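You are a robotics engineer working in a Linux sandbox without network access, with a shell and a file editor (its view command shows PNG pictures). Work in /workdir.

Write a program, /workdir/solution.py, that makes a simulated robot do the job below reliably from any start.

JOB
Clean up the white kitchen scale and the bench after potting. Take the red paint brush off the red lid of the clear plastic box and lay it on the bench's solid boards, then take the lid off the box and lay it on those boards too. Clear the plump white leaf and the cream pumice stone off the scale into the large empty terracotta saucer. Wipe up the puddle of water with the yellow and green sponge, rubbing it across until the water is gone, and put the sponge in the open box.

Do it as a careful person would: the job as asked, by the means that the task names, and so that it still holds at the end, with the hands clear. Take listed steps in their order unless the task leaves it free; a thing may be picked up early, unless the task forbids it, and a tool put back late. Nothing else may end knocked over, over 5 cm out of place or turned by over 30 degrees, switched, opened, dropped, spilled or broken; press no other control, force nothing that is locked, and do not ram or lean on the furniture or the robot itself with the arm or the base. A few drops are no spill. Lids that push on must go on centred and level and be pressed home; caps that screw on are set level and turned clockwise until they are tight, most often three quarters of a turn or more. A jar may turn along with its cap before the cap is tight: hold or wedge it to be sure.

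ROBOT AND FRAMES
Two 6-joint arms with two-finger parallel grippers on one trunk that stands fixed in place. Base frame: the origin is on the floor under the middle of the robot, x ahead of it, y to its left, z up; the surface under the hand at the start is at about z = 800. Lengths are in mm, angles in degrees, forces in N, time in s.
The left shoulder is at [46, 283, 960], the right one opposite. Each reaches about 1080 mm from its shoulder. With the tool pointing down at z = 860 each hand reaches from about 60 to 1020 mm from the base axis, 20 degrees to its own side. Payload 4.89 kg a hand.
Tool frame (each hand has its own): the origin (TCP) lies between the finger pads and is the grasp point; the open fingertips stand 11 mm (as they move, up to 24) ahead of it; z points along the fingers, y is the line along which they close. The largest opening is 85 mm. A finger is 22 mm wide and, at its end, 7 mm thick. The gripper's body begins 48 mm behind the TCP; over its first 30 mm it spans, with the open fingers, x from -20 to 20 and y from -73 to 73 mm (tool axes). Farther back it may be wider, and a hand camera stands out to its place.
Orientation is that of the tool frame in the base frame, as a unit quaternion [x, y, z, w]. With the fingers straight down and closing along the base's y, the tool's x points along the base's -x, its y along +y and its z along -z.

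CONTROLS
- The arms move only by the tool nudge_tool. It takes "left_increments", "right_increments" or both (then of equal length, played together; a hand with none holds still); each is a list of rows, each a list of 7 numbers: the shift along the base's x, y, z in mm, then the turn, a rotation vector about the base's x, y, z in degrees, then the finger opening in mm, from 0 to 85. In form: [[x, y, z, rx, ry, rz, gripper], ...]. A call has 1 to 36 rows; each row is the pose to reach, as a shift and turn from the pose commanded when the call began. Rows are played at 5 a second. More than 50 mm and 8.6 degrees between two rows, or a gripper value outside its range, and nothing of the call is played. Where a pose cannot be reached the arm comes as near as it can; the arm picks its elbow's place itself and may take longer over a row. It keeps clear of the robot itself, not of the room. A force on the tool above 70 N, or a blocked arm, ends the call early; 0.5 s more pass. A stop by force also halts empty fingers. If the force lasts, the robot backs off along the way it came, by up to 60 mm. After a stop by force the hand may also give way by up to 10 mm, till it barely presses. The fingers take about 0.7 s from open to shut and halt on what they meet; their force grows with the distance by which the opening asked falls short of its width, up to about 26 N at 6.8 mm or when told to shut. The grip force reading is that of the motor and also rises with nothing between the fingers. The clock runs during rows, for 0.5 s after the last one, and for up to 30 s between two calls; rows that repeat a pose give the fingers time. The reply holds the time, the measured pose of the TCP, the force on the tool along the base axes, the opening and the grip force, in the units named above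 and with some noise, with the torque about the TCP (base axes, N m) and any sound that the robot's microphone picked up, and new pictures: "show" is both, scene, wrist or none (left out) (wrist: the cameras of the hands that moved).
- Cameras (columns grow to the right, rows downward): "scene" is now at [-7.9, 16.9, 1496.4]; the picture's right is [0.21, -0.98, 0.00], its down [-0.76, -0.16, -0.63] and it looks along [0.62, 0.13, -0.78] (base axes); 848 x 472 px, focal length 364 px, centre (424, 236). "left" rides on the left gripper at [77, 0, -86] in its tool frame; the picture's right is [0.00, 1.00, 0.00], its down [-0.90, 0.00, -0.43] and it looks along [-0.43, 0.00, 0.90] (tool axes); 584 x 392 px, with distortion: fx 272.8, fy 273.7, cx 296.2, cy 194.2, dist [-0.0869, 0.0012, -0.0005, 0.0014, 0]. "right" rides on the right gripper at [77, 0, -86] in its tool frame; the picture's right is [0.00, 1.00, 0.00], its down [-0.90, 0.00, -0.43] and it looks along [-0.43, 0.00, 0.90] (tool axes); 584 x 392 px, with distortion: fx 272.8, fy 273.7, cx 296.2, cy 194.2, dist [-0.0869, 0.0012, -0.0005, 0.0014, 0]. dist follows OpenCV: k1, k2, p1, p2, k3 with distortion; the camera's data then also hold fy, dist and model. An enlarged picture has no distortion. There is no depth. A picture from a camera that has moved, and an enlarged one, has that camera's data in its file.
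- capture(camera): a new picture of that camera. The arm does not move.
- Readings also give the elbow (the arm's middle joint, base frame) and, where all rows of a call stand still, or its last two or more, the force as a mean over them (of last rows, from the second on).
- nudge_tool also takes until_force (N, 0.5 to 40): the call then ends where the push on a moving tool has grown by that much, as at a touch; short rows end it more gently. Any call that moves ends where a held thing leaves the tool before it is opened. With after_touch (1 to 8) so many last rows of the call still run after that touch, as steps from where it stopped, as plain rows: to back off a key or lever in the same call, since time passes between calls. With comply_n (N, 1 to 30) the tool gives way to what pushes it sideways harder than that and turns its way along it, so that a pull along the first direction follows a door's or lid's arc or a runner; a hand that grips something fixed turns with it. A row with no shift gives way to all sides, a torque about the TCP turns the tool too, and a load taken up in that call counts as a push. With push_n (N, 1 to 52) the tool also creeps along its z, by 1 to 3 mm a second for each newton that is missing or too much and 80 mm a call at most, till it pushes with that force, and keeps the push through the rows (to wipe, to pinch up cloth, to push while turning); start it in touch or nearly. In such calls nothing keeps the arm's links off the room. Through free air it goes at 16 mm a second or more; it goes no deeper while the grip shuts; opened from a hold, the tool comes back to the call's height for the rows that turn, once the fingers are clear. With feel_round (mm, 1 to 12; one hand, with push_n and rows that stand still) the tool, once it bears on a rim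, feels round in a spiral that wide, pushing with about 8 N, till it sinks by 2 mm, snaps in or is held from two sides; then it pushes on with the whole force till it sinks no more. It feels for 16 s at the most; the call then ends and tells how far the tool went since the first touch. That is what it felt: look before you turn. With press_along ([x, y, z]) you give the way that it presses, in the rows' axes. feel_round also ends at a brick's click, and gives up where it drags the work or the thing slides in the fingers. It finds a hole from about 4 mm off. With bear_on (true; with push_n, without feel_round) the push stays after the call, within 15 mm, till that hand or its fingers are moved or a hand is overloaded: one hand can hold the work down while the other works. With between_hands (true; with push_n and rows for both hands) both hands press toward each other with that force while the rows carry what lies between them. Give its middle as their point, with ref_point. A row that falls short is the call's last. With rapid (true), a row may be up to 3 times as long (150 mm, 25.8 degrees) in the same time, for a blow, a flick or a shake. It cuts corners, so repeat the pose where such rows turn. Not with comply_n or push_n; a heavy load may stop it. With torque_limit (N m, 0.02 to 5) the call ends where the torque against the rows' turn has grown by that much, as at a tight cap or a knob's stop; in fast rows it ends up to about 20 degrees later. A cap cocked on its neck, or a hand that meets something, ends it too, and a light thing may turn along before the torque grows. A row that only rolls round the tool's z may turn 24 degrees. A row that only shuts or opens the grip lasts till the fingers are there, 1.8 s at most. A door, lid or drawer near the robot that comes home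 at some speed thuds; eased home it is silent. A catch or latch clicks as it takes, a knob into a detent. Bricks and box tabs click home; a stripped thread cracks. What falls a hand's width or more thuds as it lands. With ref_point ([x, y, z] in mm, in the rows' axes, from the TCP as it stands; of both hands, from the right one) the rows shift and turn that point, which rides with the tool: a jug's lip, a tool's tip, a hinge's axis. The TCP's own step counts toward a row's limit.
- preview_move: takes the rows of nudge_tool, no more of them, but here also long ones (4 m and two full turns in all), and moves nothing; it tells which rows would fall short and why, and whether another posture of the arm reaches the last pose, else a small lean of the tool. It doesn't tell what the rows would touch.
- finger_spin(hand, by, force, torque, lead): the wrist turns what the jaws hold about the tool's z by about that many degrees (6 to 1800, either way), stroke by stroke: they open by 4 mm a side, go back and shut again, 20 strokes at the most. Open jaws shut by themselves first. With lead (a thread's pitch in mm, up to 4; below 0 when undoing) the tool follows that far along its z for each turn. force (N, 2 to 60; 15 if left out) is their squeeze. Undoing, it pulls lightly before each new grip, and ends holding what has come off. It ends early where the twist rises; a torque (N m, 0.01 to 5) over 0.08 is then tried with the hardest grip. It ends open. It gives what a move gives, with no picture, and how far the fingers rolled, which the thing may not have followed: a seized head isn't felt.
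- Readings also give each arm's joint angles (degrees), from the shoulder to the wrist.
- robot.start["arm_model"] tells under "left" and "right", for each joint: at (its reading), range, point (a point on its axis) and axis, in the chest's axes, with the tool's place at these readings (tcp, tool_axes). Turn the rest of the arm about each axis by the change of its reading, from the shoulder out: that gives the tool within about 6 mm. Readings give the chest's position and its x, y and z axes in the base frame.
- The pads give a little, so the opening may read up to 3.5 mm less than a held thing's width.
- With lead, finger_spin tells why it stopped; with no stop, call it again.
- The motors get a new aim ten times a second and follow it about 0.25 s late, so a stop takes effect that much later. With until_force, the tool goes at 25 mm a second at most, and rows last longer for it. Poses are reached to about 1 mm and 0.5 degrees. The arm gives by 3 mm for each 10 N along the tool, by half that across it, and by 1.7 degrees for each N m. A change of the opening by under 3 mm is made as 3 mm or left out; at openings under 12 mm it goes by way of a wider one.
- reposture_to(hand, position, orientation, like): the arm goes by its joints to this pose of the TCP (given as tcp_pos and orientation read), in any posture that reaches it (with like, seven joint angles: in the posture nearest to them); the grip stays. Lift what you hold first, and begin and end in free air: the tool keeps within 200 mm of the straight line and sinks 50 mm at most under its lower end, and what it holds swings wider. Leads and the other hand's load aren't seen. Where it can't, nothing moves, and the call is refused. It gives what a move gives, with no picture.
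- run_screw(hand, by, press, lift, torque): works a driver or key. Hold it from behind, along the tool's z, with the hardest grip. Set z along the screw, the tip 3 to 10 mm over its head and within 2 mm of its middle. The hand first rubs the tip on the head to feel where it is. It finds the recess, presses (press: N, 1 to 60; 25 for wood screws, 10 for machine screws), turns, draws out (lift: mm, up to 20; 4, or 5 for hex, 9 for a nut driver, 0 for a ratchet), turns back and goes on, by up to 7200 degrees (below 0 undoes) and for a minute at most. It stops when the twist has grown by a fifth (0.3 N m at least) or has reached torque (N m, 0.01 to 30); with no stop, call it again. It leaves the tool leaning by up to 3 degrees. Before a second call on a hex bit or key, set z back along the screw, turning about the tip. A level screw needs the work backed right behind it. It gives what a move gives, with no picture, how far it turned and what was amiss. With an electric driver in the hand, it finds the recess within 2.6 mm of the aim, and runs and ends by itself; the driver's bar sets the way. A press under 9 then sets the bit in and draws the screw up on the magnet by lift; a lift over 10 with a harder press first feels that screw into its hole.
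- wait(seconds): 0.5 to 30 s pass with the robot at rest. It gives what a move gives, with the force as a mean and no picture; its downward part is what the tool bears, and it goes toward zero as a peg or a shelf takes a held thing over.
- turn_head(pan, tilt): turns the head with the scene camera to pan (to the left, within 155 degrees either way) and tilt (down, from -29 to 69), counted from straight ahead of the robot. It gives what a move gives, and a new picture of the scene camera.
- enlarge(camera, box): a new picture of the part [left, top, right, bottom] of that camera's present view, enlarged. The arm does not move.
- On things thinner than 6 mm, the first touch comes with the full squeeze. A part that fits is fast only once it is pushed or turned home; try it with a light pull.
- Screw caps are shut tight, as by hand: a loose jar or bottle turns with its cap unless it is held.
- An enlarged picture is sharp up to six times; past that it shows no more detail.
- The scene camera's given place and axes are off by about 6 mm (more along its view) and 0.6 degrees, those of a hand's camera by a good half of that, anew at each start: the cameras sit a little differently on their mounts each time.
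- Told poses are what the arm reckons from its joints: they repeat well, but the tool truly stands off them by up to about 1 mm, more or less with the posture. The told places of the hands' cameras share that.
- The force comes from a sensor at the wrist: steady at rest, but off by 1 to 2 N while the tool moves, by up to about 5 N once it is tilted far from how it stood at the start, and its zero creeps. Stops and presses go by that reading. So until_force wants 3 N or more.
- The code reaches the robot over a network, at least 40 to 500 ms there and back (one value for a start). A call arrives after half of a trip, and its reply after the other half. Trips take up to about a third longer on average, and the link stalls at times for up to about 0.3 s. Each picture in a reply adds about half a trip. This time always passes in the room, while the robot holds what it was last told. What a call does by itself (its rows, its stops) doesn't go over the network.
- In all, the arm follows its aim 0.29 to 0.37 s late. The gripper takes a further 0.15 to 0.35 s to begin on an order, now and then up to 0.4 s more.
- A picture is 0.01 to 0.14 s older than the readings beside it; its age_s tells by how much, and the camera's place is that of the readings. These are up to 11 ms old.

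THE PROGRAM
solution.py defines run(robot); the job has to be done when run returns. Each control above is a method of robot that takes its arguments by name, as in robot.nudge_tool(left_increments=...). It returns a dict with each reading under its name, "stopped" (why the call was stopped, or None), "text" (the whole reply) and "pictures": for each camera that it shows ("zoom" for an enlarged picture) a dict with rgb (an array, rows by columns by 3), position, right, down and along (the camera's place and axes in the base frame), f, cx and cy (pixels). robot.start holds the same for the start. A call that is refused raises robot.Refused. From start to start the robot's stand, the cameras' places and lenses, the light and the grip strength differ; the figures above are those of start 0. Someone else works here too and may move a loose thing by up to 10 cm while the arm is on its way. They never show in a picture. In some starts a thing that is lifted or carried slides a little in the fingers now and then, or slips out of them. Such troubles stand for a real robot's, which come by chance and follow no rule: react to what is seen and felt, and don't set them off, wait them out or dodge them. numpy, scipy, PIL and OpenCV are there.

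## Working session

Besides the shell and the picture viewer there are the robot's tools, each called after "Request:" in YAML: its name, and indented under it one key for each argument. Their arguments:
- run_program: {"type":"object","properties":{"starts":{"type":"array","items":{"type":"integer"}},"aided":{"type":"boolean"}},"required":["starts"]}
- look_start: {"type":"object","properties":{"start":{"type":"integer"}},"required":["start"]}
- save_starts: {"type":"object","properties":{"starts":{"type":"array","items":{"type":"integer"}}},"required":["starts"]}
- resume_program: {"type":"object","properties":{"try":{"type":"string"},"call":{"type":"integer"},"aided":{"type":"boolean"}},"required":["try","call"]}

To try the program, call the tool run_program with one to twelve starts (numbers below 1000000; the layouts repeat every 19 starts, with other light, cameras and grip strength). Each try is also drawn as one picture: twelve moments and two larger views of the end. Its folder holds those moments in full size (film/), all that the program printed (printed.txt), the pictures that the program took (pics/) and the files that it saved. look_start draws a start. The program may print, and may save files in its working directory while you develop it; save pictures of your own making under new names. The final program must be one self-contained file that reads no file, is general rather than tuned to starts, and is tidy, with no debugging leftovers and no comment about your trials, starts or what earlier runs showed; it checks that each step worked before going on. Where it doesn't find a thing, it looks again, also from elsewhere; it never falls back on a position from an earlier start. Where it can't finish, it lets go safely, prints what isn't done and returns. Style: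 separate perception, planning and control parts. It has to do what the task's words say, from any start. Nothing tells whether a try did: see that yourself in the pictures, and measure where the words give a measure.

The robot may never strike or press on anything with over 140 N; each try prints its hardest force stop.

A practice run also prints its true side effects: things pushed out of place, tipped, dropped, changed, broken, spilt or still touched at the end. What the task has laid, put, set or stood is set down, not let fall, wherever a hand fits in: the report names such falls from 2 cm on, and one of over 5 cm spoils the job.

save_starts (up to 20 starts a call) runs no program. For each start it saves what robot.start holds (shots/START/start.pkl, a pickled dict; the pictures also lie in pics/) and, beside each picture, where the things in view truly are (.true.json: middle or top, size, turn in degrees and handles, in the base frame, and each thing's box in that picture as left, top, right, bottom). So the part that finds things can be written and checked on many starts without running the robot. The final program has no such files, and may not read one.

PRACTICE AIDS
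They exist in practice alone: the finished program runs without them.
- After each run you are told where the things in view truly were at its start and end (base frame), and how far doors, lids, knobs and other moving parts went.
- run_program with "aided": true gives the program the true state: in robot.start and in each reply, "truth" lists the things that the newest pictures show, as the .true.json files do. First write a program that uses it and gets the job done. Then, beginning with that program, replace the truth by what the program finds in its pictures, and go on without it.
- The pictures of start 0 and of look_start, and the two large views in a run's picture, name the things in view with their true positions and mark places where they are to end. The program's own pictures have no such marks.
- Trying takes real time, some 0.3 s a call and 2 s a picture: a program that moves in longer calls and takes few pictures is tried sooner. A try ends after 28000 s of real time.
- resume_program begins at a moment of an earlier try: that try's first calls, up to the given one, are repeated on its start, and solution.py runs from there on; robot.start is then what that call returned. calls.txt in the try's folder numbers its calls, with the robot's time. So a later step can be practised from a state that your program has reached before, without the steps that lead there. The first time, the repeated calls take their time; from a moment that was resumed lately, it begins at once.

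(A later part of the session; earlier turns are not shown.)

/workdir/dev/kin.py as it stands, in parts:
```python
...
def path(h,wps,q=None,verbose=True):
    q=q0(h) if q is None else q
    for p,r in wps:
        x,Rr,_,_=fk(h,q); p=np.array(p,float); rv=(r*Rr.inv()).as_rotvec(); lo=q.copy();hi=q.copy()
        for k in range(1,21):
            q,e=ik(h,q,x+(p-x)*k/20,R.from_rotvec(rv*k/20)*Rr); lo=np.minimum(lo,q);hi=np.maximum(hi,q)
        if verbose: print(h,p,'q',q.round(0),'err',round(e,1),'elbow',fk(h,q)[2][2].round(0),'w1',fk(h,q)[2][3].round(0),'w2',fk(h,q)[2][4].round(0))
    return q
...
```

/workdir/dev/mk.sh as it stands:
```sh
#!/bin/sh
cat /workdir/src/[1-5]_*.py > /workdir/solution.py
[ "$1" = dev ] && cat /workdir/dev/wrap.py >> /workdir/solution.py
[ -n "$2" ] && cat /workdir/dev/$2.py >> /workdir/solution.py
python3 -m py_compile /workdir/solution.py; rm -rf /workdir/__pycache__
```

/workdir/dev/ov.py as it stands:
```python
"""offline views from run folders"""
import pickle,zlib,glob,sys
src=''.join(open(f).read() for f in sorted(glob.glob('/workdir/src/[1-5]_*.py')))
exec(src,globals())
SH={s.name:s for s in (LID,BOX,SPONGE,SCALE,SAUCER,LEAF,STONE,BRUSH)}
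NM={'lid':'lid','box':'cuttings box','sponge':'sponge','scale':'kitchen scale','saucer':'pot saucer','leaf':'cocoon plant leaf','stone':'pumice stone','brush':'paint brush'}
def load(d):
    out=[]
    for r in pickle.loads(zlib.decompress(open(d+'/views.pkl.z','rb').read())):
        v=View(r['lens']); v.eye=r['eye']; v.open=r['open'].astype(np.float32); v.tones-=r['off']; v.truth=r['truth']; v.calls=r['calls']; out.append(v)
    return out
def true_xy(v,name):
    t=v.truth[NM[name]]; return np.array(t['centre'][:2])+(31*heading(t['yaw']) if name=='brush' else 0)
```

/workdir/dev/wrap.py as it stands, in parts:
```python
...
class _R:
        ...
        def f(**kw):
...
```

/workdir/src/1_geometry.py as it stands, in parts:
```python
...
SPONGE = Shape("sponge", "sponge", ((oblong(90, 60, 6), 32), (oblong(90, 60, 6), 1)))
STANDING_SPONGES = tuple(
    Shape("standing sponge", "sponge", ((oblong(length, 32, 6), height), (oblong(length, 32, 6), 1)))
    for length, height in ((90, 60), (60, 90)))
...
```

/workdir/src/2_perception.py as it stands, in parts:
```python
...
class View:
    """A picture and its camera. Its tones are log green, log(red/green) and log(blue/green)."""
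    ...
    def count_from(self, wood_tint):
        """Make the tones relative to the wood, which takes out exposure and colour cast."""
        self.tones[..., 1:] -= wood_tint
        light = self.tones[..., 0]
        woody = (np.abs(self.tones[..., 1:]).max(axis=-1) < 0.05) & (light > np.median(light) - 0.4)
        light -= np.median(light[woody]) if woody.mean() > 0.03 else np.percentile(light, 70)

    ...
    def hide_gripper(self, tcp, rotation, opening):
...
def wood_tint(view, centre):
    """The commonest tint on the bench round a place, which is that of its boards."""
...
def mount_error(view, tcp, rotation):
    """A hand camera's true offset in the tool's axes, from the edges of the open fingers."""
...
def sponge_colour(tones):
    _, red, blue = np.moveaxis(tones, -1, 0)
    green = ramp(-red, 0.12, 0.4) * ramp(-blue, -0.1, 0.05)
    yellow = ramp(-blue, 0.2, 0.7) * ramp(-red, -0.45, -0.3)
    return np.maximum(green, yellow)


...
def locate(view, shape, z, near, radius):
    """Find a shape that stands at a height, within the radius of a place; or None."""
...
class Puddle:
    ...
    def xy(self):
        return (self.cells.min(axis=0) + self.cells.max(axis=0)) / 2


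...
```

```bash
cd /workdir && cat dev/wrap.py dev/x_slip.py dev/x_lid.py; ls; ls runs 2>/dev/null | tail -5
```

```text
# ---- dev wrapper
import pickle as _pk, zlib as _zl, time as _tm, traceback as _tb
_run=run; _locate=locate; _fp=find_puddle; _LOG=open('log.txt','w'); _T={}; _DATA=[]
_N={'lid':'lid','box':'cuttings box','sponge':'sponge','standing sponge':'sponge','scale':'kitchen scale','saucer':'pot saucer','leaf':'cocoon plant leaf','stone':'pumice stone','brush':'paint brush'}
def _log(*a): print(*a,file=_LOG,flush=True)
class _R:
    def __init__(s,r): s.r=r; s.start=r.start; s.Refused=r.Refused; s.n=0; s.note(r.start)
    def note(s,rep):
        for t in rep.get('truth') or []:
            n=t['name']
            if 'centre' not in t or (n=='lid' and t['size'][0]<100): continue
            if n in _T and n not in _N.values() and distance(_T[n]['centre'],t['centre'])>4: print('MOVED',n,_T[n]['centre'],t['centre'])
            if n in _T and distance(_T[n]['centre'],t['centre'])>4: _log('      true',n,_T[n]['centre'],'->',t['centre'],t.get('yaw'),t.get('tilt'))
            _T[n]=t
    def __getattr__(s,name):
        def f(**kw):
            s.n+=1
            rep=getattr(s.r,name)(**kw)
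            ex=[x for x in rep['text'].split('\n') if not x.startswith(('clock','left_','right_','chest','head','left joints allow','right joints allow','truth'))]
            ex=' | '.join(ex).replace("the force on the tool changed by as much as was asked; the commanded pose now lies on the row's line, as far along as the tool got","TOUCH")[:200]
            if name=='nudge_tool':
                h='left' if 'left_increments' in kw else 'right'
                _log(s.n,'t%.0f'%rep['clock'],h[0],len(kw[h+'_increments']),np.round(rep[h+'_tcp_pos']),'gap',rep[h+'_finger_gap'],'gf',rep[h+'_gripper_force'],'F',rep[h+'_force'],ex)
            elif name!='preview_move' or 'short' in ex[:40]: _log(s.n,name,ex[:60])
            s.note(rep); return rep
        return f
def locate(view,shape,heights,near,radius):
    t=_locate(view,shape,heights,near,radius); tr=_T.get(_N[shape.name]); e=''
    if t and tr:
        xy=np.array(tr['centre'][:2])+(31*heading(tr['yaw']) if shape is BRUSH else 0)
        e='err %s %.0f'%((t.xy-xy).round(1),wrapped(t.yaw-tr.get('yaw',0)+(90 if shape is SCALE else 0),shape.period or 1e-3))
    _log('   LOC',shape.name,'none' if t is None else '%s yaw %.0f z %.0f s %.2f'%(t.xy.round(),t.yaw,t.z,t.score),e)
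    if not hasattr(view,'_id'):
        view._id=len(_DATA); _DATA.append(dict(lens=view.lens,eye=view.eye,open=view.open>0,off=(View(view.lens).tones-view.tones)[0,0],truth={k:dict(v) for k,v in _T.items()},calls=[]))
    _DATA[view._id]['calls'].append((shape.name,[heights],np.array(near),radius,t and (t.xy,t.yaw,t.z,t.score)))
    return t
def find_puddle(view,near,radius,things):
    p=_fp(view,near,radius,things); _log('   PUDDLE',p and (p.xy.round(),p.area)); return p
def run(robot):
    try: _run(_R(robot))
    finally: open('views.pkl.z','wb').write(_zl.compress(_pk.dumps(_DATA),1))
_ltl=locate_tilted_lid
def locate_tilted_lid(view,near,box):
    t=_ltl(view,near,box); tr=_T.get('lid')
    _log('   TILT',t and '%s yaw %.0f z %.0f tilt %.0f'%(t.placed([0,0,8]).round(),t.yaw,t.z,t.tilt),tr and (tr['centre'],tr['yaw'],tr.get('tilt'))); return t

# emulate one slip per thing
_play=Arm.play; _S={}
def _run2(robot,_r=_run):
    rng=np.random.default_rng(int(abs(robot.start['left_tcp_pos'][0]*10+robot.start['right_tcp_pos'][1]*1000))+SEED)
    for sh,(lo,hi) in {BRUSH:(20,110),LID:(10,100),LEAF:(60,150),STONE:(60,150),SPONGE:(0,1)}.items(): _S[sh]=dict(d=rng.uniform(lo,hi),p0=None)
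    _S[SPONGE]['mode']=rng.choice(['first','look','box']); _S[SPONGE]['d']={'first':rng.uniform(10,150),'look':0,'box':rng.uniform(20,130)}[_S[SPONGE]['mode']]
    _r(robot)
SEED=0
_run=_run2
def play(self,steps,force):
    s=self.load and _S.get(self.load.shape)
    if s and not force and self.load.shape is SPONGE and s['mode']!='first':
        if s['mode']=='look' and steps[-1].pitch>13 or s['mode']=='box' and steps[-1].pitch>1: s=None
    if s and not force:
        if s['p0'] is None: s['p0']=self.pose.position[:2]
        ks=[k for k,p in enumerate(steps) if distance(p.position[:2],s['p0'])>s['d']+18]
        if s.get('mode')=='look': ks=[len(steps)-1]
        if ks:
            k=ks[0]; steps=steps[:k+2]; rows=self.rows(steps); key=list(rows)[0]
            for r in rows[key][max(0,k-2):]: r[6]=min(85,self.gap+(28 if self.load.shape is SPONGE else 10))
            rows[key]+=[rows[key][-1]]*2
            self.reply=self.robot.nudge_tool(**rows); self.pose,self.rotation=self.measured(); self.opening=rows[key][-1][6]
            print('FAKE SLIP',self.load.shape.name,round(s['d']),s.get('mode',''),_T[_N[self.load.shape.name]]['centre'],_T[_N[self.load.shape.name]].get('tilt')); _log('FAKE SLIP')
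            del _S[self.load.shape]; self.slipped=True; raise Setback('fake')
    return _play(self,steps,force)
Arm.play=play

# emulate one lid slip, stop after the lid
_play=Arm.play; _S={}
def _run2(robot):
    rng=np.random.default_rng(int(abs(robot.start['left_tcp_pos'][0]*10+robot.start['right_tcp_pos'][1]*1000))+SEED)
    _S[LID]=dict(d=rng.uniform(-15,75),p0=None)
    job=Job(robot)
    for st in (job.prepare,job.take_brush_off,job.take_lid_off): print(job.attempt(st))
SEED=1
_run=_run2
def play(self,steps,force):
    s=self.load and _S.get(self.load.shape)
    if s and not force:
        if s['p0'] is None: s['p0']=self.pose.position[:2]
        ks=[k for k,p in enumerate(steps) if distance(p.position[:2],s['p0'])>s['d']+10]
        if ks:
            k=ks[0]; steps=steps[:k+2]; rows=self.rows(steps); key=list(rows)[0]
            for r in rows[key][max(0,k-2):]: r[6]=min(85,self.gap+10)
            rows[key]+=[rows[key][-1]]*2
            self.reply=self.robot.nudge_tool(**rows); self.pose,self.rotation=self.measured(); self.opening=rows[key][-1][6]
            print('FAKE SLIP',self.load.shape.name,round(s['d']),_T[_N[self.load.shape.name]]['centre'],_T[_N[self.load.shape.name]].get('tilt')); _log('FAKE SLIP')
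            del _S[self.load.shape]; self.slipped=True; raise Setback('fake')
    return _play(self,steps,force)
Arm.play=play
dev
pics
runs
shots
solution.py
src
src_v1
src_v2
start0
viz
026_start31
026_start32
026_start34
026_start35
026_start36
```

```bash
cd /workdir && rm -rf src_v3 && cp -r src src_v3 && sh dev/mk.sh && wc -l solution.py
```

```text
1391 solution.py
```

Request:
run_program:
  starts: [37,38,39,40,41,42]

```text
start 37: the program ran to its end; ended at 341 s after 190 calls; force stops 0; side effects: none; picture: runs/027_start37/film.png
truly, at the start (base frame, mm): paint brush middle [717.0, -265.0, 872.0], turned 11.0 degrees; cuttings box middle [700.0, -250.0, 830.0], turned 1.0 degrees; cocoon plant leaf middle [741.0, 205.0, 823.0], turned -90.0 degrees; pot saucer middle [940.0, 170.0, 810.0], turned -90.0 degrees; pumice stone middle [742.0, 133.0, 829.0], turned -88.0 degrees; sponge middle [720.0, -50.0, 816.0]; lid middle [700.0, -250.0, 859.0], turned 1.0 degrees; kitchen scale tare button middle [634.0, 115.0, 819.0], slid to -0.0 (shut 0.0, open 2.0); kitchen scale middle [720.0, 170.0, 809.0], turned -90.0 degrees; shrivelled leaf middle [893.0, -482.0, 803.0], turned -55.0 degrees; tool drawer middle [766.0, -250.0, 705.0], slid to 0.0 (shut 0.0, open 320.0); cream glazed pot middle [925.0, -635.0, 858.0], turned -90.0 degrees
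truly, at the end (base frame, mm): paint brush middle [710.0, -550.0, 806.0], turned 0.0 degrees; potting bench top [810.0, -250.0, 800.0], turned -90.0 degrees; cuttings box middle [703.0, -249.0, 830.0], turned 1.0 degrees; cocoon plant leaf middle [961.0, 171.0, 810.0], turned 5.0 degrees; pot saucer middle [940.0, 170.0, 810.0], turned -90.0 degrees; pumice stone middle [918.0, 171.0, 816.0], turned -95.0 degrees; sponge middle [697.0, -249.0, 820.0]; lid middle [709.0, -392.0, 813.0], turned 0.0 degrees; kitchen scale tare button middle [634.0, 115.0, 819.0], slid to -0.0 (shut 0.0, open 2.0); kitchen scale middle [720.0, 170.0, 809.0], turned -90.0 degrees
truly, parts that move: kitchen scale tare button slides from 0 (shut) to 2 (open) mm: -0 at the start, -0 to -0 on the way, -0 at the end; tool drawer slides from 0 (shut) to 320 (open) mm: 0 at the start, 0 to 0 on the way, 0 at the end; label drawer slides from 0 (shut) to 320 (open) mm: 0 at the start, 0 to 0 on the way, 0 at the end; sprung prong of the tweezer spoon turns from 0 (shut) to 15 (open) degrees: -0 at the start, -0 to -0 on the way, -0 at the end; cloth drawer slides from 0 (shut) to 320 (open) mm: 0 at the start, 0 to 0 on the way, 0 at the end
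The job is done.

start 38: the program ran to its end; ended at 309 s after 181 calls; force stops 0; side effects: none; picture: runs/027_start38/film.png
truly, at the start (base frame, mm): paint brush middle [667.0, -215.0, 872.0], turned 11.0 degrees; potting bench top [760.0, -200.0, 800.0], turned -90.0 degrees; cuttings box middle [650.0, -200.0, 830.0], turned 1.0 degrees; cocoon plant leaf middle [691.0, 255.0, 823.0], turned -90.0 degrees; pot saucer middle [890.0, 220.0, 810.0], turned -90.0 degrees; pumice stone middle [692.0, 183.0, 829.0], turned -88.0 degrees; sponge middle [670.0, 0.0, 816.0]; kitchen scale tare button middle [584.0, 165.0, 819.0], slid to -0.0 (shut 0.0, open 2.0); lid middle [650.0, -200.0, 859.0], turned 1.0 degrees; kitchen scale middle [670.0, 220.0, 809.0], turned -90.0 degrees
truly, at the end (base frame, mm): paint brush middle [661.0, -501.0, 806.0], turned 2.0 degrees; potting bench top [760.0, -200.0, 800.0], turned -90.0 degrees; cuttings box middle [652.0, -200.0, 830.0], turned 1.0 degrees; cocoon plant leaf middle [909.0, 221.0, 810.0], turned 0.0 degrees; pot saucer middle [890.0, 220.0, 810.0], turned -90.0 degrees; pumice stone middle [866.0, 219.0, 816.0], turned -88.0 degrees; sponge middle [646.0, -199.0, 820.0]; kitchen scale tare button middle [584.0, 165.0, 819.0], slid to -0.0 (shut 0.0, open 2.0); lid middle [659.0, -342.0, 813.0], turned 0.0 degrees; kitchen scale middle [670.0, 220.0, 809.0], turned -90.0 degrees; sprung prong of the tweezer spoon middle [676.0, -722.0, 805.0], turned to -0.0 degrees (shut 0.0, open 15.0)
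truly, parts that move: kitchen scale tare button slides from 0 (shut) to 2 (open) mm: -0 at the start, -0 to -0 on the way, -0 at the end; sprung prong of the tweezer spoon turns from 0 (shut) to 15 (open) degrees: -0 at the start, -0 to -0 on the way, -0 at the end; label drawer slides from 0 (shut) to 320 (open) mm: 0 at the start, 0 to 0 on the way, 0 at the end; tool drawer slides from 0 (shut) to 320 (open) mm: 0 at the start, 0 to 0 on the way, 0 at the end; cloth drawer slides from 0 (shut) to 320 (open) mm: 0 at the start, 0 to 0 on the way, 0 at the end
The job is done.

start 39: the program ran to its end; ended at 382 s after 191 calls; force stops 0; side effects: none; picture: runs/027_start39/film.png
truly, at the start (base frame, mm): paint brush middle [667.0, -265.0, 872.0], turned 11.0 degrees; potting bench top [760.0, -250.0, 800.0], turned -90.0 degrees; cuttings box middle [650.0, -250.0, 830.0], turned 1.0 degrees; cocoon plant leaf middle [691.0, 205.0, 823.0], turned -90.0 degrees; pot saucer middle [890.0, 170.0, 810.0], turned -90.0 degrees; pumice stone middle [692.0, 133.0, 829.0], turned -88.0 degrees; sponge middle [670.0, -50.0, 816.0]; lid middle [650.0, -250.0, 859.0], turned 1.0 degrees; kitchen scale tare button middle [584.0, 115.0, 819.0], slid to -0.0 (shut 0.0, open 2.0); kitchen scale middle [670.0, 170.0, 809.0], turned -90.0 degrees; tool drawer middle [716.0, -250.0, 705.0], slid to 0.0 (shut 0.0, open 320.0)
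truly, at the end (base frame, mm): paint brush middle [662.0, -550.0, 806.0], turned 1.0 degrees; potting bench top [760.0, -250.0, 800.0], turned -90.0 degrees; cuttings box middle [650.0, -250.0, 830.0], turned 1.0 degrees; cocoon plant leaf middle [907.0, 170.0, 810.0], turned 0.0 degrees; pot saucer middle [890.0, 170.0, 810.0], turned -90.0 degrees; pumice stone middle [864.0, 173.0, 816.0], turned -92.0 degrees; sponge middle [641.0, -250.0, 820.0]; lid middle [659.0, -391.0, 813.0], turned 0.0 degrees; kitchen scale tare button middle [584.0, 115.0, 819.0], slid to -0.0 (shut 0.0, open 2.0); kitchen scale middle [670.0, 170.0, 809.0], turned -90.0 degrees
truly, parts that move: kitchen scale tare button slides from 0 (shut) to 2 (open) mm: -0 at the start, -0 to -0 on the way, -0 at the end; tool drawer slides from 0 (shut) to 320 (open) mm: 0 at the start, 0 to 0 on the way, 0 at the end; label drawer slides from 0 (shut) to 320 (open) mm: 0 at the start, 0 to 0 on the way, 0 at the end; sprung prong of the tweezer spoon turns from 0 (shut) to 15 (open) degrees: -0 at the start, -0 to -0 on the way, -0 at the end; cloth drawer slides from 0 (shut) to 320 (open) mm: 0 at the start, 0 to 0 on the way, 0 at the end
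The job is done.

start 40: the program ran to its end; ended at 415 s after 209 calls; force stops 0; side effects: none; picture: runs/027_start40/film.png
truly, at the start (base frame, mm): paint brush middle [667.0, -315.0, 872.0], turned 11.0 degrees; potting bench top [760.0, -300.0, 800.0], turned -90.0 degrees; cuttings box middle [650.0, -300.0, 830.0], turned 1.0 degrees; cocoon plant leaf middle [691.0, 155.0, 823.0], turned -90.0 degrees; pot saucer middle [890.0, 120.0, 810.0], turned -90.0 degrees; pumice stone middle [692.0, 83.0, 829.0], turned -88.0 degrees; sponge middle [670.0, -100.0, 816.0]; lid middle [650.0, -300.0, 859.0], turned 1.0 degrees; kitchen scale tare button middle [584.0, 65.0, 819.0], slid to -0.0 (shut 0.0, open 2.0); kitchen scale middle [670.0, 120.0, 809.0], turned -90.0 degrees
truly, at the end (base frame, mm): paint brush middle [661.0, -600.0, 806.0], turned 1.0 degrees; potting bench top [760.0, -300.0, 800.0], turned -90.0 degrees; cuttings box middle [653.0, -299.0, 830.0], turned 0.0 degrees; cocoon plant leaf middle [913.0, 117.0, 810.0], turned 0.0 degrees; pot saucer middle [890.0, 120.0, 810.0], turned -90.0 degrees; pumice stone middle [867.0, 123.0, 816.0], turned -88.0 degrees; sponge middle [646.0, -298.0, 820.0]; lid middle [658.0, -442.0, 813.0], turned -1.0 degrees; kitchen scale tare button middle [584.0, 65.0, 819.0], slid to -0.0 (shut 0.0, open 2.0); kitchen scale middle [670.0, 120.0, 809.0], turned -90.0 degrees
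truly, parts that move: kitchen scale tare button slides from 0 (shut) to 2 (open) mm: -0 at the start, -0 to -0 on the way, -0 at the end; label drawer slides from 0 (shut) to 320 (open) mm: 0 at the start, 0 to 0 on the way, 0 at the end; tool drawer slides from 0 (shut) to 320 (open) mm: 0 at the start, 0 to 0 on the way, 0 at the end; sprung prong of the tweezer spoon turns from 0 (shut) to 15 (open) degrees: -0 at the start, -0 to -0 on the way, -0 at the end; cloth drawer slides from 0 (shut) to 320 (open) mm: 0 at the start, 0 to 0 on the way, 0 at the end
Setback: what the right hand held has slipped out.
The job is done.

start 41: the program ran to its end; ended at 365 s after 191 calls; force stops 0; side effects: none; picture: runs/027_start41/film.png
truly, at the start (base frame, mm): paint brush middle [717.0, -265.0, 872.0], turned 11.0 degrees; potting bench top [810.0, -250.0, 800.0], turned -90.0 degrees; cuttings box middle [700.0, -250.0, 830.0], turned 1.0 degrees; cocoon plant leaf middle [741.0, 205.0, 823.0], turned -90.0 degrees; pot saucer middle [940.0, 170.0, 810.0], turned -90.0 degrees; pumice stone middle [742.0, 133.0, 829.0], turned -88.0 degrees; sponge middle [720.0, -50.0, 816.0]; lid middle [700.0, -250.0, 859.0], turned 1.0 degrees; kitchen scale tare button middle [634.0, 115.0, 819.0], slid to -0.0 (shut 0.0, open 2.0); kitchen scale middle [720.0, 170.0, 809.0], turned -90.0 degrees; tool drawer middle [766.0, -250.0, 705.0], slid to 0.0 (shut 0.0, open 320.0)
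truly, at the end (base frame, mm): paint brush middle [711.0, -551.0, 806.0], turned 1.0 degrees; potting bench top [810.0, -250.0, 800.0], turned -90.0 degrees; cuttings box middle [703.0, -249.0, 830.0], turned 0.0 degrees; cocoon plant leaf middle [958.0, 171.0, 810.0], turned 2.0 degrees; pot saucer middle [940.0, 170.0, 810.0], turned -90.0 degrees; pumice stone middle [916.0, 170.0, 816.0], turned -89.0 degrees; sponge middle [696.0, -249.0, 820.0]; kitchen scale tare button middle [634.0, 115.0, 819.0], slid to -0.0 (shut 0.0, open 2.0); lid middle [766.0, -391.0, 813.0], turned -1.0 degrees; kitchen scale middle [720.0, 170.0, 809.0], turned -90.0 degrees
truly, parts that move: kitchen scale tare button slides from 0 (shut) to 2 (open) mm: -0 at the start, -0 to -0 on the way, -0 at the end; tool drawer slides from 0 (shut) to 320 (open) mm: 0 at the start, 0 to 0 on the way, 0 at the end; label drawer slides from 0 (shut) to 320 (open) mm: 0 at the start, 0 to 0 on the way, 0 at the end; sprung prong of the tweezer spoon turns from 0 (shut) to 15 (open) degrees: -0 at the start, -0 to -0 on the way, -0 at the end; cloth drawer slides from 0 (shut) to 320 (open) mm: 0 at the start, 0 to 0 on the way, 0 at the end
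The job is done.

start 42: the program ran to its end; ended at 348 s after 238 calls; force stops 0; side effects: sponge was laid on the spill, not wiped over it; picture: runs/027_start42/film.png
truly, at the start (base frame, mm): paint brush middle [667.0, -215.0, 872.0], turned 11.0 degrees; cuttings box middle [650.0, -200.0, 830.0], turned 1.0 degrees; cocoon plant leaf middle [691.0, 255.0, 823.0], turned -90.0 degrees; pot saucer middle [890.0, 220.0, 810.0], turned -90.0 degrees; pumice stone middle [692.0, 183.0, 829.0], turned -88.0 degrees; sponge middle [670.0, 0.0, 816.0]; lid middle [650.0, -200.0, 859.0], turned 1.0 degrees; kitchen scale tare button middle [584.0, 165.0, 819.0], slid to -0.0 (shut 0.0, open 2.0); shrivelled leaf middle [843.0, -432.0, 803.0], turned -55.0 degrees; kitchen scale middle [670.0, 220.0, 809.0], turned -90.0 degrees; cream glazed pot middle [875.0, -585.0, 858.0], turned -90.0 degrees; tool drawer middle [716.0, -200.0, 705.0], slid to 0.0 (shut 0.0, open 320.0)
truly, at the end (base frame, mm): paint brush middle [661.0, -500.0, 806.0], turned 1.0 degrees; potting bench top [760.0, -200.0, 800.0], turned -90.0 degrees; cuttings box middle [651.0, -198.0, 830.0], turned 0.0 degrees; cocoon plant leaf middle [904.0, 221.0, 810.0], turned 0.0 degrees; pot saucer middle [890.0, 220.0, 810.0], turned -90.0 degrees; pumice stone middle [867.0, 219.0, 816.0], turned -89.0 degrees; sponge middle [670.0, 0.0, 816.0]; kitchen scale tare button middle [584.0, 165.0, 819.0], slid to -0.0 (shut 0.0, open 2.0); lid middle [660.0, -341.0, 813.0], turned 0.0 degrees; kitchen scale middle [670.0, 220.0, 809.0], turned -90.0 degrees; sprung prong of the tweezer spoon middle [676.0, -722.0, 805.0], turned to -0.0 degrees (shut 0.0, open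 15.0)
truly, parts that move: kitchen scale tare button slides from 0 (shut) to 2 (open) mm: -0 at the start, -0 to -0 on the way, -0 at the end; tool drawer slides from 0 (shut) to 320 (open) mm: 0 at the start, 0 to 0 on the way, 0 at the end; sprung prong of the tweezer spoon turns from 0 (shut) to 15 (open) degrees: -0 at the start, -0 to -0 on the way, -0 at the end; label drawer slides from 0 (shut) to 320 (open) mm: 0 at the start, 0 to 0 on the way, 0 at the end; cloth drawer slides from 0 (shut) to 320 (open) mm: 0 at the start, 0 to 0 on the way, 0 at the end
Setback: the hand has no room at the sponge.
Setback: the hand has no room at the sponge.
Setback: the hand has no room at the sponge.
Setback: the hand has no room at the sponge.
Setback: the hand has no room at the sponge.
Setback: the hand has no room at the sponge.
Not done: wipe up the puddle; put the sponge in the box; take the hands clear.
```

View /workdir/runs/027_start42/film.png

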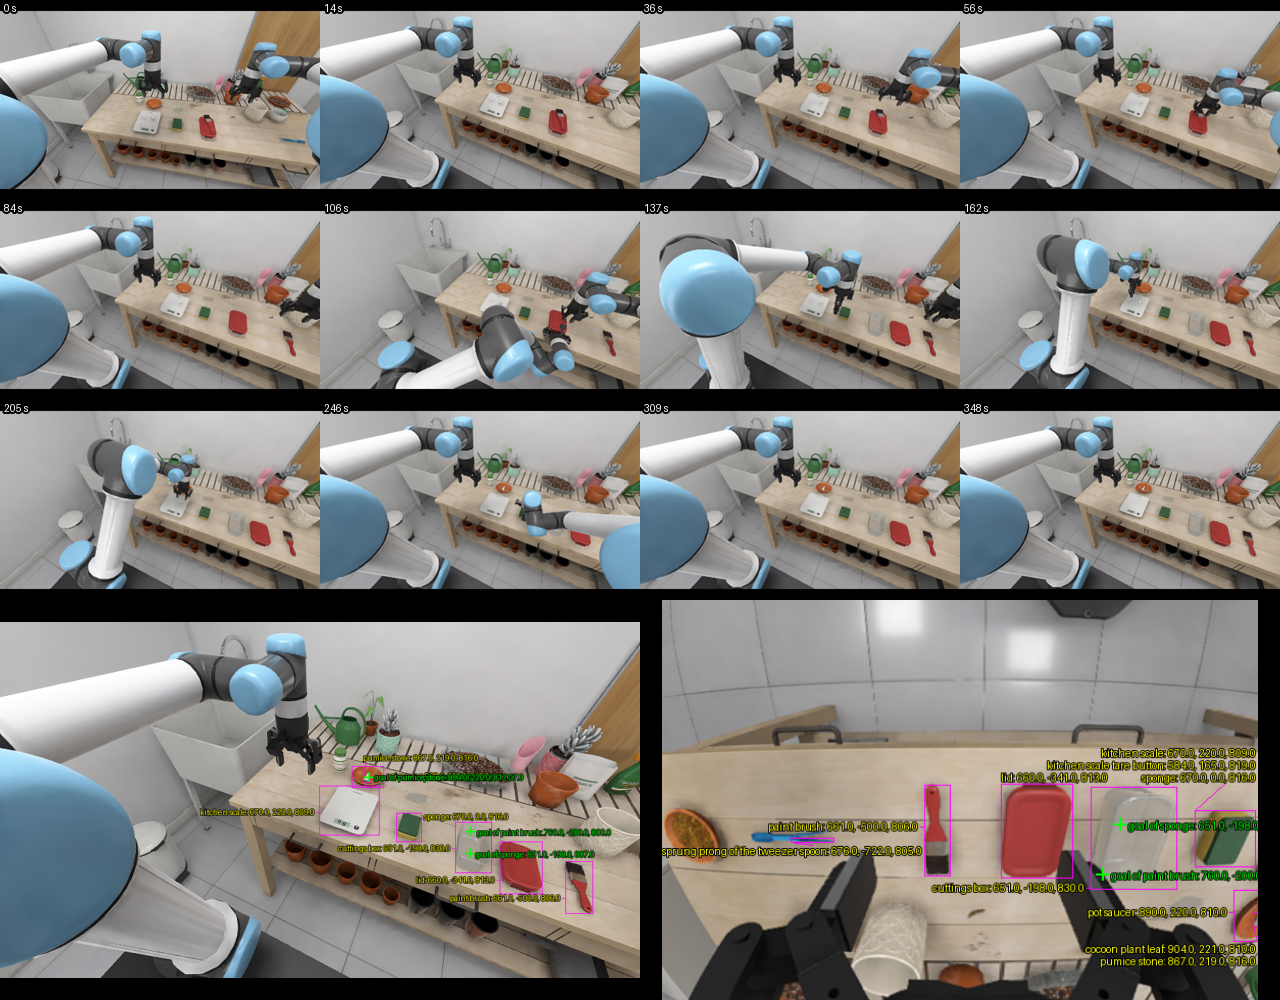

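```bash
cd /workdir && ls runs/027_start42 runs/027_start42/pics | head -120 | tr '\n' ' '; grep -n capture runs/027_start42/calls.txt | tail -25; cat dev/m.py; cat dev/t10.py
```

```text
runs/027_start42: calls.txt film film.png pics printed.txt solution.py  runs/027_start42/pics: 000_left.json 000_left.png 000_right.json 000_right.png 000_scene.json 000_scene.png 003_scene.json 003_scene.png 004_scene.json 004_scene.png 005_scene.json 005_scene.png 008_left.json 008_left.png 012_left.json 012_left.png 017_right.json 017_right.png 021_right.json 021_right.png 025_right.json 025_right.png 029_right.json 029_right.png 032_right.json 032_right.png 046_right.json 046_right.png 050_right.json 050_right.png 053_right.json 053_right.png 056_right.json 056_right.png 064_right.json 064_right.png 069_right.json 069_right.png 095_right.json 095_right.png 100_left.json 100_left.png 103_left.json 103_left.png 107_left.json 107_left.png 108_left.json 108_left.png 111_left.json 111_left.png 120_left.json 120_left.png 128_left.json 128_left.png 131_left.json 131_left.png 136_left.json 136_left.png 139_left.json 139_left.png 142_left.json 142_left.png 144_left.json 144_left.png 152_left.json 152_left.png 160_left.json 160_left.png 163_left.json 163_left.png 176_right.json 176_right.png 179_right.json 179_right.png 182_right.json 182_right.png 185_right.json 185_right.png 187_right.json 187_right.png 195_right.json 195_right.png 198_right.json 198_right.png 201_right.json 201_right.png 204_right.json 204_right.png 211_right.json 211_right.png 214_right.json 214_right.png 218_right.json 218_right.png 220_right.json 220_right.png 228_right.json 228_right.png 231_right.json 231_right.png 234_right.json 234_right.png 236_right.json 236_right.png 244_right.json 244_right.png 247_right.json 247_right.png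 250_right.json 250_right.png 252_right.json 149:149 233.4 s capture
152:152 235.4 s capture
155:155 238.0 s capture
158:158 240.0 s capture
160:160 243.3 s capture
167:167 254.5 s capture
170:170 257.2 s capture
173:173 259.3 s capture
175:175 263.1 s capture
182:182 274.3 s capture
185:185 276.9 s capture
188:188 279.0 s capture
190:190 283.0 s capture
197:197 293.9 s capture
200:200 296.5 s capture
203:203 298.5 s capture
205:205 302.2 s capture
212:212 313.0 s capture
215:215 315.6 s capture
218:218 317.8 s capture
220:220 321.2 s capture
227:227 331.9 s capture
230:230 334.5 s capture
233:233 336.6 s capture
235:235 340.2 s capture
import sys, cv2, numpy as np
# usage: m.py out cols width files...
out=sys.argv[1]; cols=int(sys.argv[2]); W=int(sys.argv[3]); fs=sys.argv[4:]
ims=[]
for f in fs:
    im=cv2.imread(f); h=int(im.shape[0]*W/im.shape[1]); im=cv2.resize(im,(W,h),interpolation=cv2.INTER_AREA if W<im.shape[1] else cv2.INTER_CUBIC)
    cv2.putText(im,'/'.join(f.split('/')[-3:]).replace('pics/','')[-34:],(4,14),0,0.45,(0,0,255),1); ims.append(im)
rows=[]
for k in range(0,len(ims),cols):
    r=ims[k:k+cols]; H=max(i.shape[0] for i in r)
    r=[np.pad(i,((0,H-i.shape[0]),(0,0),(0,0))) for i in r]
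    while len(r)<cols: r.append(r[0]*0)
    rows.append(np.hstack(r))
cv2.imwrite(out,np.vstack(rows))
import sys; sys.path.insert(0,'dev')
from ov import *
rows=[]; C={}
for a in sys.argv[1:]:
    d,k,name,*xy=a.split(','); v=C.setdefault(d,None) or load('runs/'+d); C[d]=v; v=v[int(k)]
    c=np.array(xy,float) if xy else true_xy(v,name)
    p=Plan(v,c,70,824,0.6); px=v.project(at_height(p.xy,824)).astype(np.float32)
    rgb=cv2.remap(np.asarray(v.lens['rgb'])[...,::-1].copy(),px,None,cv2.INTER_LINEAR)
    p=Plan(v,c,150,824,1); up=lambda a:cv2.cvtColor(cv2.resize(np.clip(a[80:-80,80:-80]*255,0,255).astype(np.uint8),rgb.shape[:2],interpolation=0),cv2.COLOR_GRAY2BGR)
    cool=p.tones[...,2]-p.tones[...,1]
    ims=[rgb,up(evidence(p,name)*p.seen),up(ramp(p.blurred(p.tones[...,0],1.5)-p.blurred(p.tones[...,0],10),-.04,.02)*p.seen),up(cool*3*p.seen),up((p.tones[...,0]+.6)*p.seen)]
    cv2.putText(rgb,a,(2,12),0,.4,(0,0,255)); rows.append(np.hstack(ims))
cv2.imwrite('viz/a.png',np.vstack(rows))
```

```bash
cd /workdir && P=runs/027_start42/pics; python3 dev/m.py viz/a.png 3 430 $P/176_right.png $P/179_right.png $P/182_right.png $P/185_right.png $P/187_right.png $P/003_scene.png; cat dev/ov.py; cat $P/185_right.json; sed -n 140,165p runs/027_start42/calls.txt | cut -c1-100
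```

```text
"""offline views from run folders"""
import pickle,zlib,glob,sys
src=''.join(open(f).read() for f in sorted(glob.glob('/workdir/src/[1-5]_*.py')))
exec(src,globals())
SH={s.name:s for s in (LID,BOX,SPONGE,SCALE,SAUCER,LEAF,STONE,BRUSH)}
NM={'lid':'lid','box':'cuttings box','sponge':'sponge','scale':'kitchen scale','saucer':'pot saucer','leaf':'cocoon plant leaf','stone':'pumice stone','brush':'paint brush'}
def load(d):
    out=[]
    for r in pickle.loads(zlib.decompress(open(d+'/views.pkl.z','rb').read())):
        v=View(r['lens']); v.eye=r['eye']; v.open=r['open'].astype(np.float32); v.tones-=r['off']; v.truth=r['truth']; v.calls=r['calls']; out.append(v)
    return out
def true_xy(v,name):
    t=v.truth[NM[name]]; return np.array(t['centre'][:2])+(31*heading(t['yaw']) if name=='brush' else 0)
{"position": [602.0, 5.6, 1076.8], "right": [0.0029, 1.0, 0.0033], "down": [0.9025, -0.004, 0.4304], "along": [0.4305, 0.0018, -0.9026], "f": 272.8, "cx": 296.2, "cy": 194.2, "fy": 273.7, "dist": [-0.0869, 0.0012, -0.0005, 0.0014, 0], "model": "radial", "age_s": 0.031}140 225.8 s preview_move
141 229.1 s nudge_tool
142 229.1 s preview_move
143 229.1 s preview_move
144 229.2 s preview_move
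145 229.2 s preview_move
146 229.3 s preview_move
147 229.3 s preview_move
148 233.3 s nudge_tool
149 233.4 s capture
150 233.7 s preview_move
151 235.4 s nudge_tool
152 235.4 s capture
153 235.7 s preview_move
154 238.0 s nudge_tool
155 238.0 s capture
156 238.3 s preview_move
157 239.9 s nudge_tool
158 240.0 s capture
159 243.3 s nudge_tool
160 243.3 s capture
161 246.5 s nudge_tool
162 247.3 s nudge_tool
163 250.7 s nudge_tool
164 250.8 s preview_move
165 250.8 s preview_move
```

View /workdir/viz/a.png

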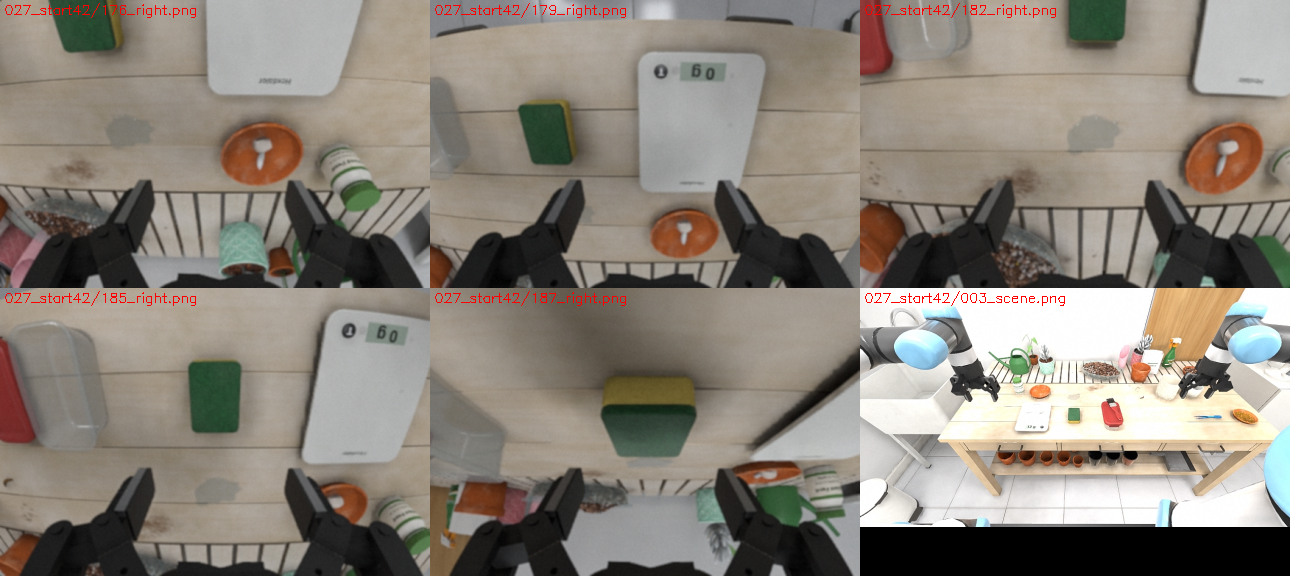

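```bash
cd /workdir && cat > dev/pv.py <<'E'
"""views from the pictures of a clean run"""
import sys,json; sys.path.insert(0,'/workdir/dev')
from ov import *
def pic(run,name):
    p='/workdir/runs/%s/pics/%s'%(run,name); l=json.load(open(p+'.json')); l['rgb']=cv2.imread(p+'.png')[...,::-1].copy(); return l
def tool_of(v):
    r,d,a=v.axes; y=r; z=-0.43*d+0.903*a; x=np.cross(y,z); R=Rotation.from_matrix(np.array([x,y,z]).T)
    return v.eye-R.apply([77,0,-86]),R
def hand_view(run,name,gap=85):
    side=name.split('_')[1]
    fs=sorted(f.split('/')[-1][:-4] for f in glob.glob('/workdir/runs/%s/pics/*_%s.png'%(run,side)))[1:]
    v0=View(pic(run,fs[0])); p,R=tool_of(v0); me=mount_error(v0,p,R); v0.eye+=R.apply(me); v0.hide_gripper(p,R,85); tint=wood_tint(v0,p[:2])
    v=View(pic(run,name)); p,R=tool_of(v); v.eye+=R.apply(me); v.hide_gripper(p,R,gap); v.count_from(tint); return v
E
cat > dev/t20.py <<'E'
from pv import *
ims=[]
for run,n in [('027_start42','185_right'),('027_start42','187_right')]:
    v=hand_view(run,n)
    for sh in (SPONGE,*STANDING_SPONGES):
        t=locate(v,sh,800,np.array([670.,0]),130); print(n,sh.name,t and (t.xy.round(1),round(t.yaw),round(t.score,2)))
    ims.append(np.hstack([v.lens['rgb'][...,::-1],cv2.cvtColor((sponge_colour(v.tones)*v.open*255).astype(np.uint8),cv2.COLOR_GRAY2BGR)]))
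cv2.imwrite('viz/a.png',np.vstack(ims))
E
python3 dev/t20.py
```

```text
185_right sponge (array([672.8,   0.7]), 0, 0.91)
185_right standing sponge (array([659.5, -10.5]), 0, 0.59)
185_right standing sponge (array([673.9,   7.3]), -90, 0.55)
187_right sponge (array([671. ,   0.7]), 0, 0.48)
187_right standing sponge (array([584.9,   1.7]), 2, 0.51)
187_right standing sponge None
```

View /workdir/viz/a.png

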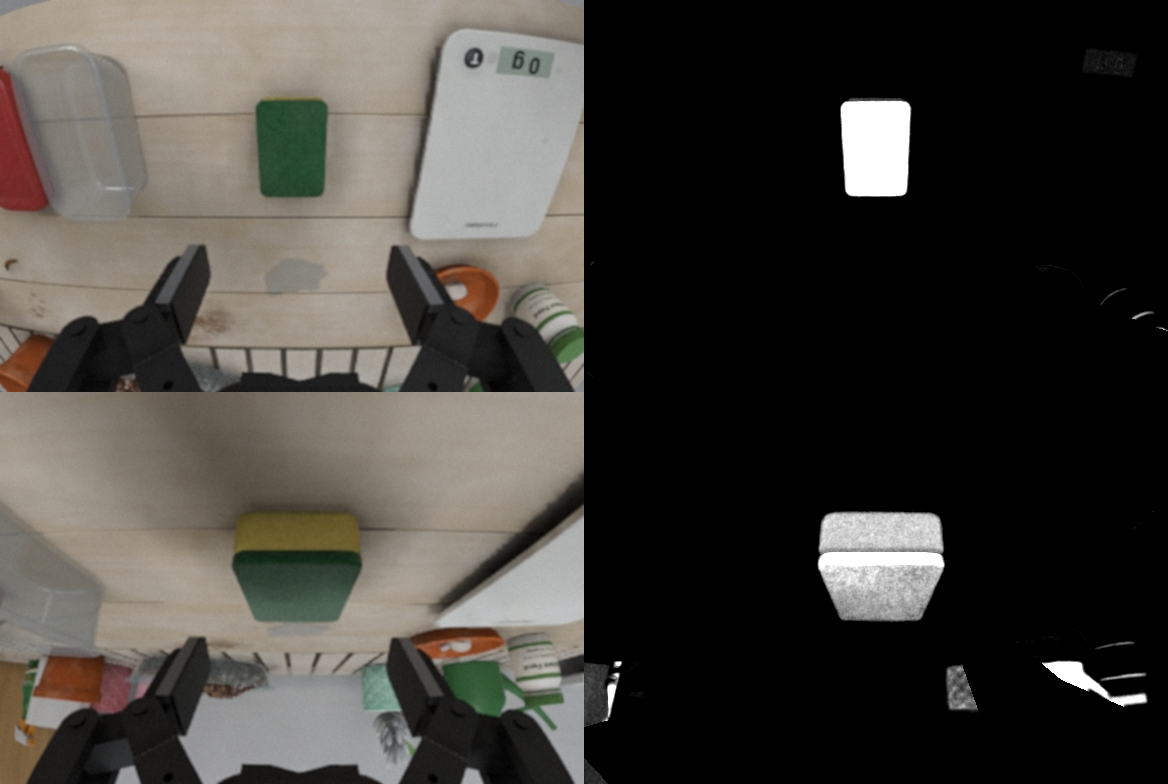

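```bash
cd /workdir && cat dev/bench.py; cat dev/set1; ls runs/*/views.pkl.z | wc -l; ls runs/*/views.pkl.z | tr '\n' ' '; nproc; df -h . | tail -1
```

```text
"""positives and negatives for shapes on logged views"""
import sys,collections,multiprocessing as mp; sys.path.insert(0,'dev')
import ov; from ov import *
cv2.setNumThreads(1)
names=sys.argv[1].split(','); ov.MIN_SCORE=0.1
def zof(v,n):
    c=v.truth[NM[n]]['centre'][2]
    if n in('box','scale','saucer'): return 800.
    if n=='lid': return 851. if c>850 else 805.
    if n=='brush': return 868. if c>850 else 800.
    if n=='sponge': return 804. if c>818 else 800.
    c-={'leaf':5.5,'stone':11}[n]; return min((800.,804.,818.),key=lambda z:abs(z-c))
def work(d):
    out=[]
    for k,v in enumerate(load(d)):
        for n in {c[0] for c in v.calls}&set(names):
            if v.eye[2]>1300: continue
            near,rad=[(c[2],c[3]) for c in v.calls if c[0]==n][0]; xy=true_xy(v,n); z=zof(v,n); tr=v.truth[NM[n]]
            if distance(xy,near)<min(rad,60):
                t=locate(v,SH[n],z,near,rad); out.append((n,'pos%d'%z,t.score if t else 0,distance(t.xy,xy) if t else 99,d,k))
            keep=v.open.copy(); m=np.zeros(keep.shape,np.uint8); th=Thing(SH[n],xy,tr.get('yaw',0)+(90 if n=='scale' else 0),z)
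            pts=np.vstack([at_height(th.outline(6),zz) for zz in (z,th.top)]); cv2.fillConvexPoly(m,cv2.convexHull(v.project(pts).astype(np.int32)),1); v.open[m>0]=0
            t=locate(v,SH[n],z,near,130); v.open=keep
            out.append((n,'neg%d'%z,t.score if t else 0,0,d,k,t and t.xy.round()))
    return out
if __name__=='__main__':
    R=sum(mp.Pool().map(work,sys.argv[2:]),[]); G=collections.defaultdict(list)
    for r in R: G[r[:2]].append(r)
    for k,v in sorted(G.items()):
        s=np.array([r[2] for r in v]); e=np.array([r[3] for r in v])
        if k[1][0]=='p': w=v[s.argmin()]; print(k,len(v),'score',np.percentile(s,[0,5,20,50]).round(2),'err',np.percentile(e,[50,95,100]).round(1),w[4][5:],w[5])
        else: w=v[s.argmax()]; print(k,len(v),'score',np.percentile(s,[50,90,100]).round(2),w[4][5:],w[5],w[6])
runs/019_start3 runs/019_start6 runs/019_start7 runs/019_start9 runs/019_start10 runs/019_start11 runs/019_start12 runs/019_start13 runs/019_start15 runs/019_start16 runs/018_start1 runs/018_start4 runs/018_start8 runs/022_start2 runs/022_start5 runs/022_start14
50
runs/017_start0/views.pkl.z runs/018_start1/views.pkl.z runs/018_start2/views.pkl.z runs/018_start3/views.pkl.z runs/018_start4/views.pkl.z runs/018_start5/views.pkl.z runs/018_start6/views.pkl.z runs/018_start7/views.pkl.z runs/018_start8/views.pkl.z runs/019_start10/views.pkl.z runs/019_start11/views.pkl.z runs/019_start12/views.pkl.z runs/019_start13/views.pkl.z runs/019_start14/views.pkl.z runs/019_start15/views.pkl.z runs/019_start16/views.pkl.z runs/019_start2/views.pkl.z runs/019_start3/views.pkl.z runs/019_start6/views.pkl.z runs/019_start7/views.pkl.z runs/019_start9/views.pkl.z runs/020_start6/views.pkl.z runs/021_start6/views.pkl.z runs/022_start14/views.pkl.z runs/022_start2/views.pkl.z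 runs/022_start5/views.pkl.z runs/023_start17/views.pkl.z runs/023_start18/views.pkl.z runs/023_start19/views.pkl.z runs/023_start20/views.pkl.z runs/023_start21/views.pkl.z runs/023_start22/views.pkl.z runs/024_start23/views.pkl.z runs/024_start24/views.pkl.z runs/024_start25/views.pkl.z runs/024_start26/views.pkl.z runs/024_start27/views.pkl.z runs/024_start28/views.pkl.z runs/025_start29/views.pkl.z runs/025_start30/views.pkl.z runs/025_start31/views.pkl.z runs/025_start32/views.pkl.z runs/025_start33/views.pkl.z runs/025_start34/views.pkl.z runs/026_start29/views.pkl.z runs/026_start31/views.pkl.z runs/026_start32/views.pkl.z runs/026_start34/views.pkl.z runs/026_start35/views.pkl.z runs/026_start36/views.pkl.z 2
/dev/vda        252G  3.7G   78G   5% /
```

```bash
cd /workdir && time python3 dev/bench.py sponge,lid,scale,saucer,box,brush $(cat dev/set1)
```

```text
('box', 'neg800') 49 score [0.14 0.28 0.37] 019_start6 11 [ 571. -268.]
('box', 'pos800') 49 score [0.58 0.61 0.67 0.71] err [0.8 1.5 1.6] 019_start6 31
('brush', 'neg800') 16 score [0. 0. 0.] 019_start3 6 None
('brush', 'neg868') 48 score [0. 0. 0.] 019_start3 3 None
('brush', 'pos800') 16 score [0.89 0.89 0.9  0.9 ] err [2.5 3.6 4. ] 022_start5 6
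('brush', 'pos868') 48 score [0.63 0.7  0.74 0.82] err [1.3 3.4 3.5] 019_start11 3
('lid', 'neg805') 20 score [0.   0.01 0.11] 018_start4 10 [ 603. -390.]
('lid', 'neg851') 64 score [0.   0.   0.15] 018_start8 8 [ 733. -233.]
('lid', 'pos805') 20 score [0.92 0.94 0.94 0.95] err [1.7 2.4 3.1] 022_start14 14
('lid', 'pos851') 64 score [0.46 0.61 0.76 0.9 ] err [0.9 4.9 7.1] 018_start8 8
('saucer', 'neg800') 99 score [0. 0. 0.] 019_start3 13 None
('saucer', 'pos800') 99 score [0.72 0.75 0.81 0.86] err [1.2 2.9 3.2] 018_start8 24
('scale', 'neg800') 51 score [0.   0.   0.11] 019_start15 20 [671.  76.]
('scale', 'pos800') 51 score [0.19 0.62 0.94 0.94] err [ 1.8 25.2 58.3] 018_start1 27
('sponge', 'neg800') 32 score [0. 0. 0.] 019_start3 27 None
('sponge', 'neg804') 16 score [0. 0. 0.] 019_start3 30 None
('sponge', 'pos800') 32 score [0.47 0.54 0.72 0.81] err [1.2 2.5 2.9] 022_start14 33
('sponge', 'pos804') 16 score [0.7  0.83 0.89 0.9 ] err [1.2 2.6 4. ] 019_start6 30
real	5m49.740s
user	10m58.096s
sys	0m3.622s
```

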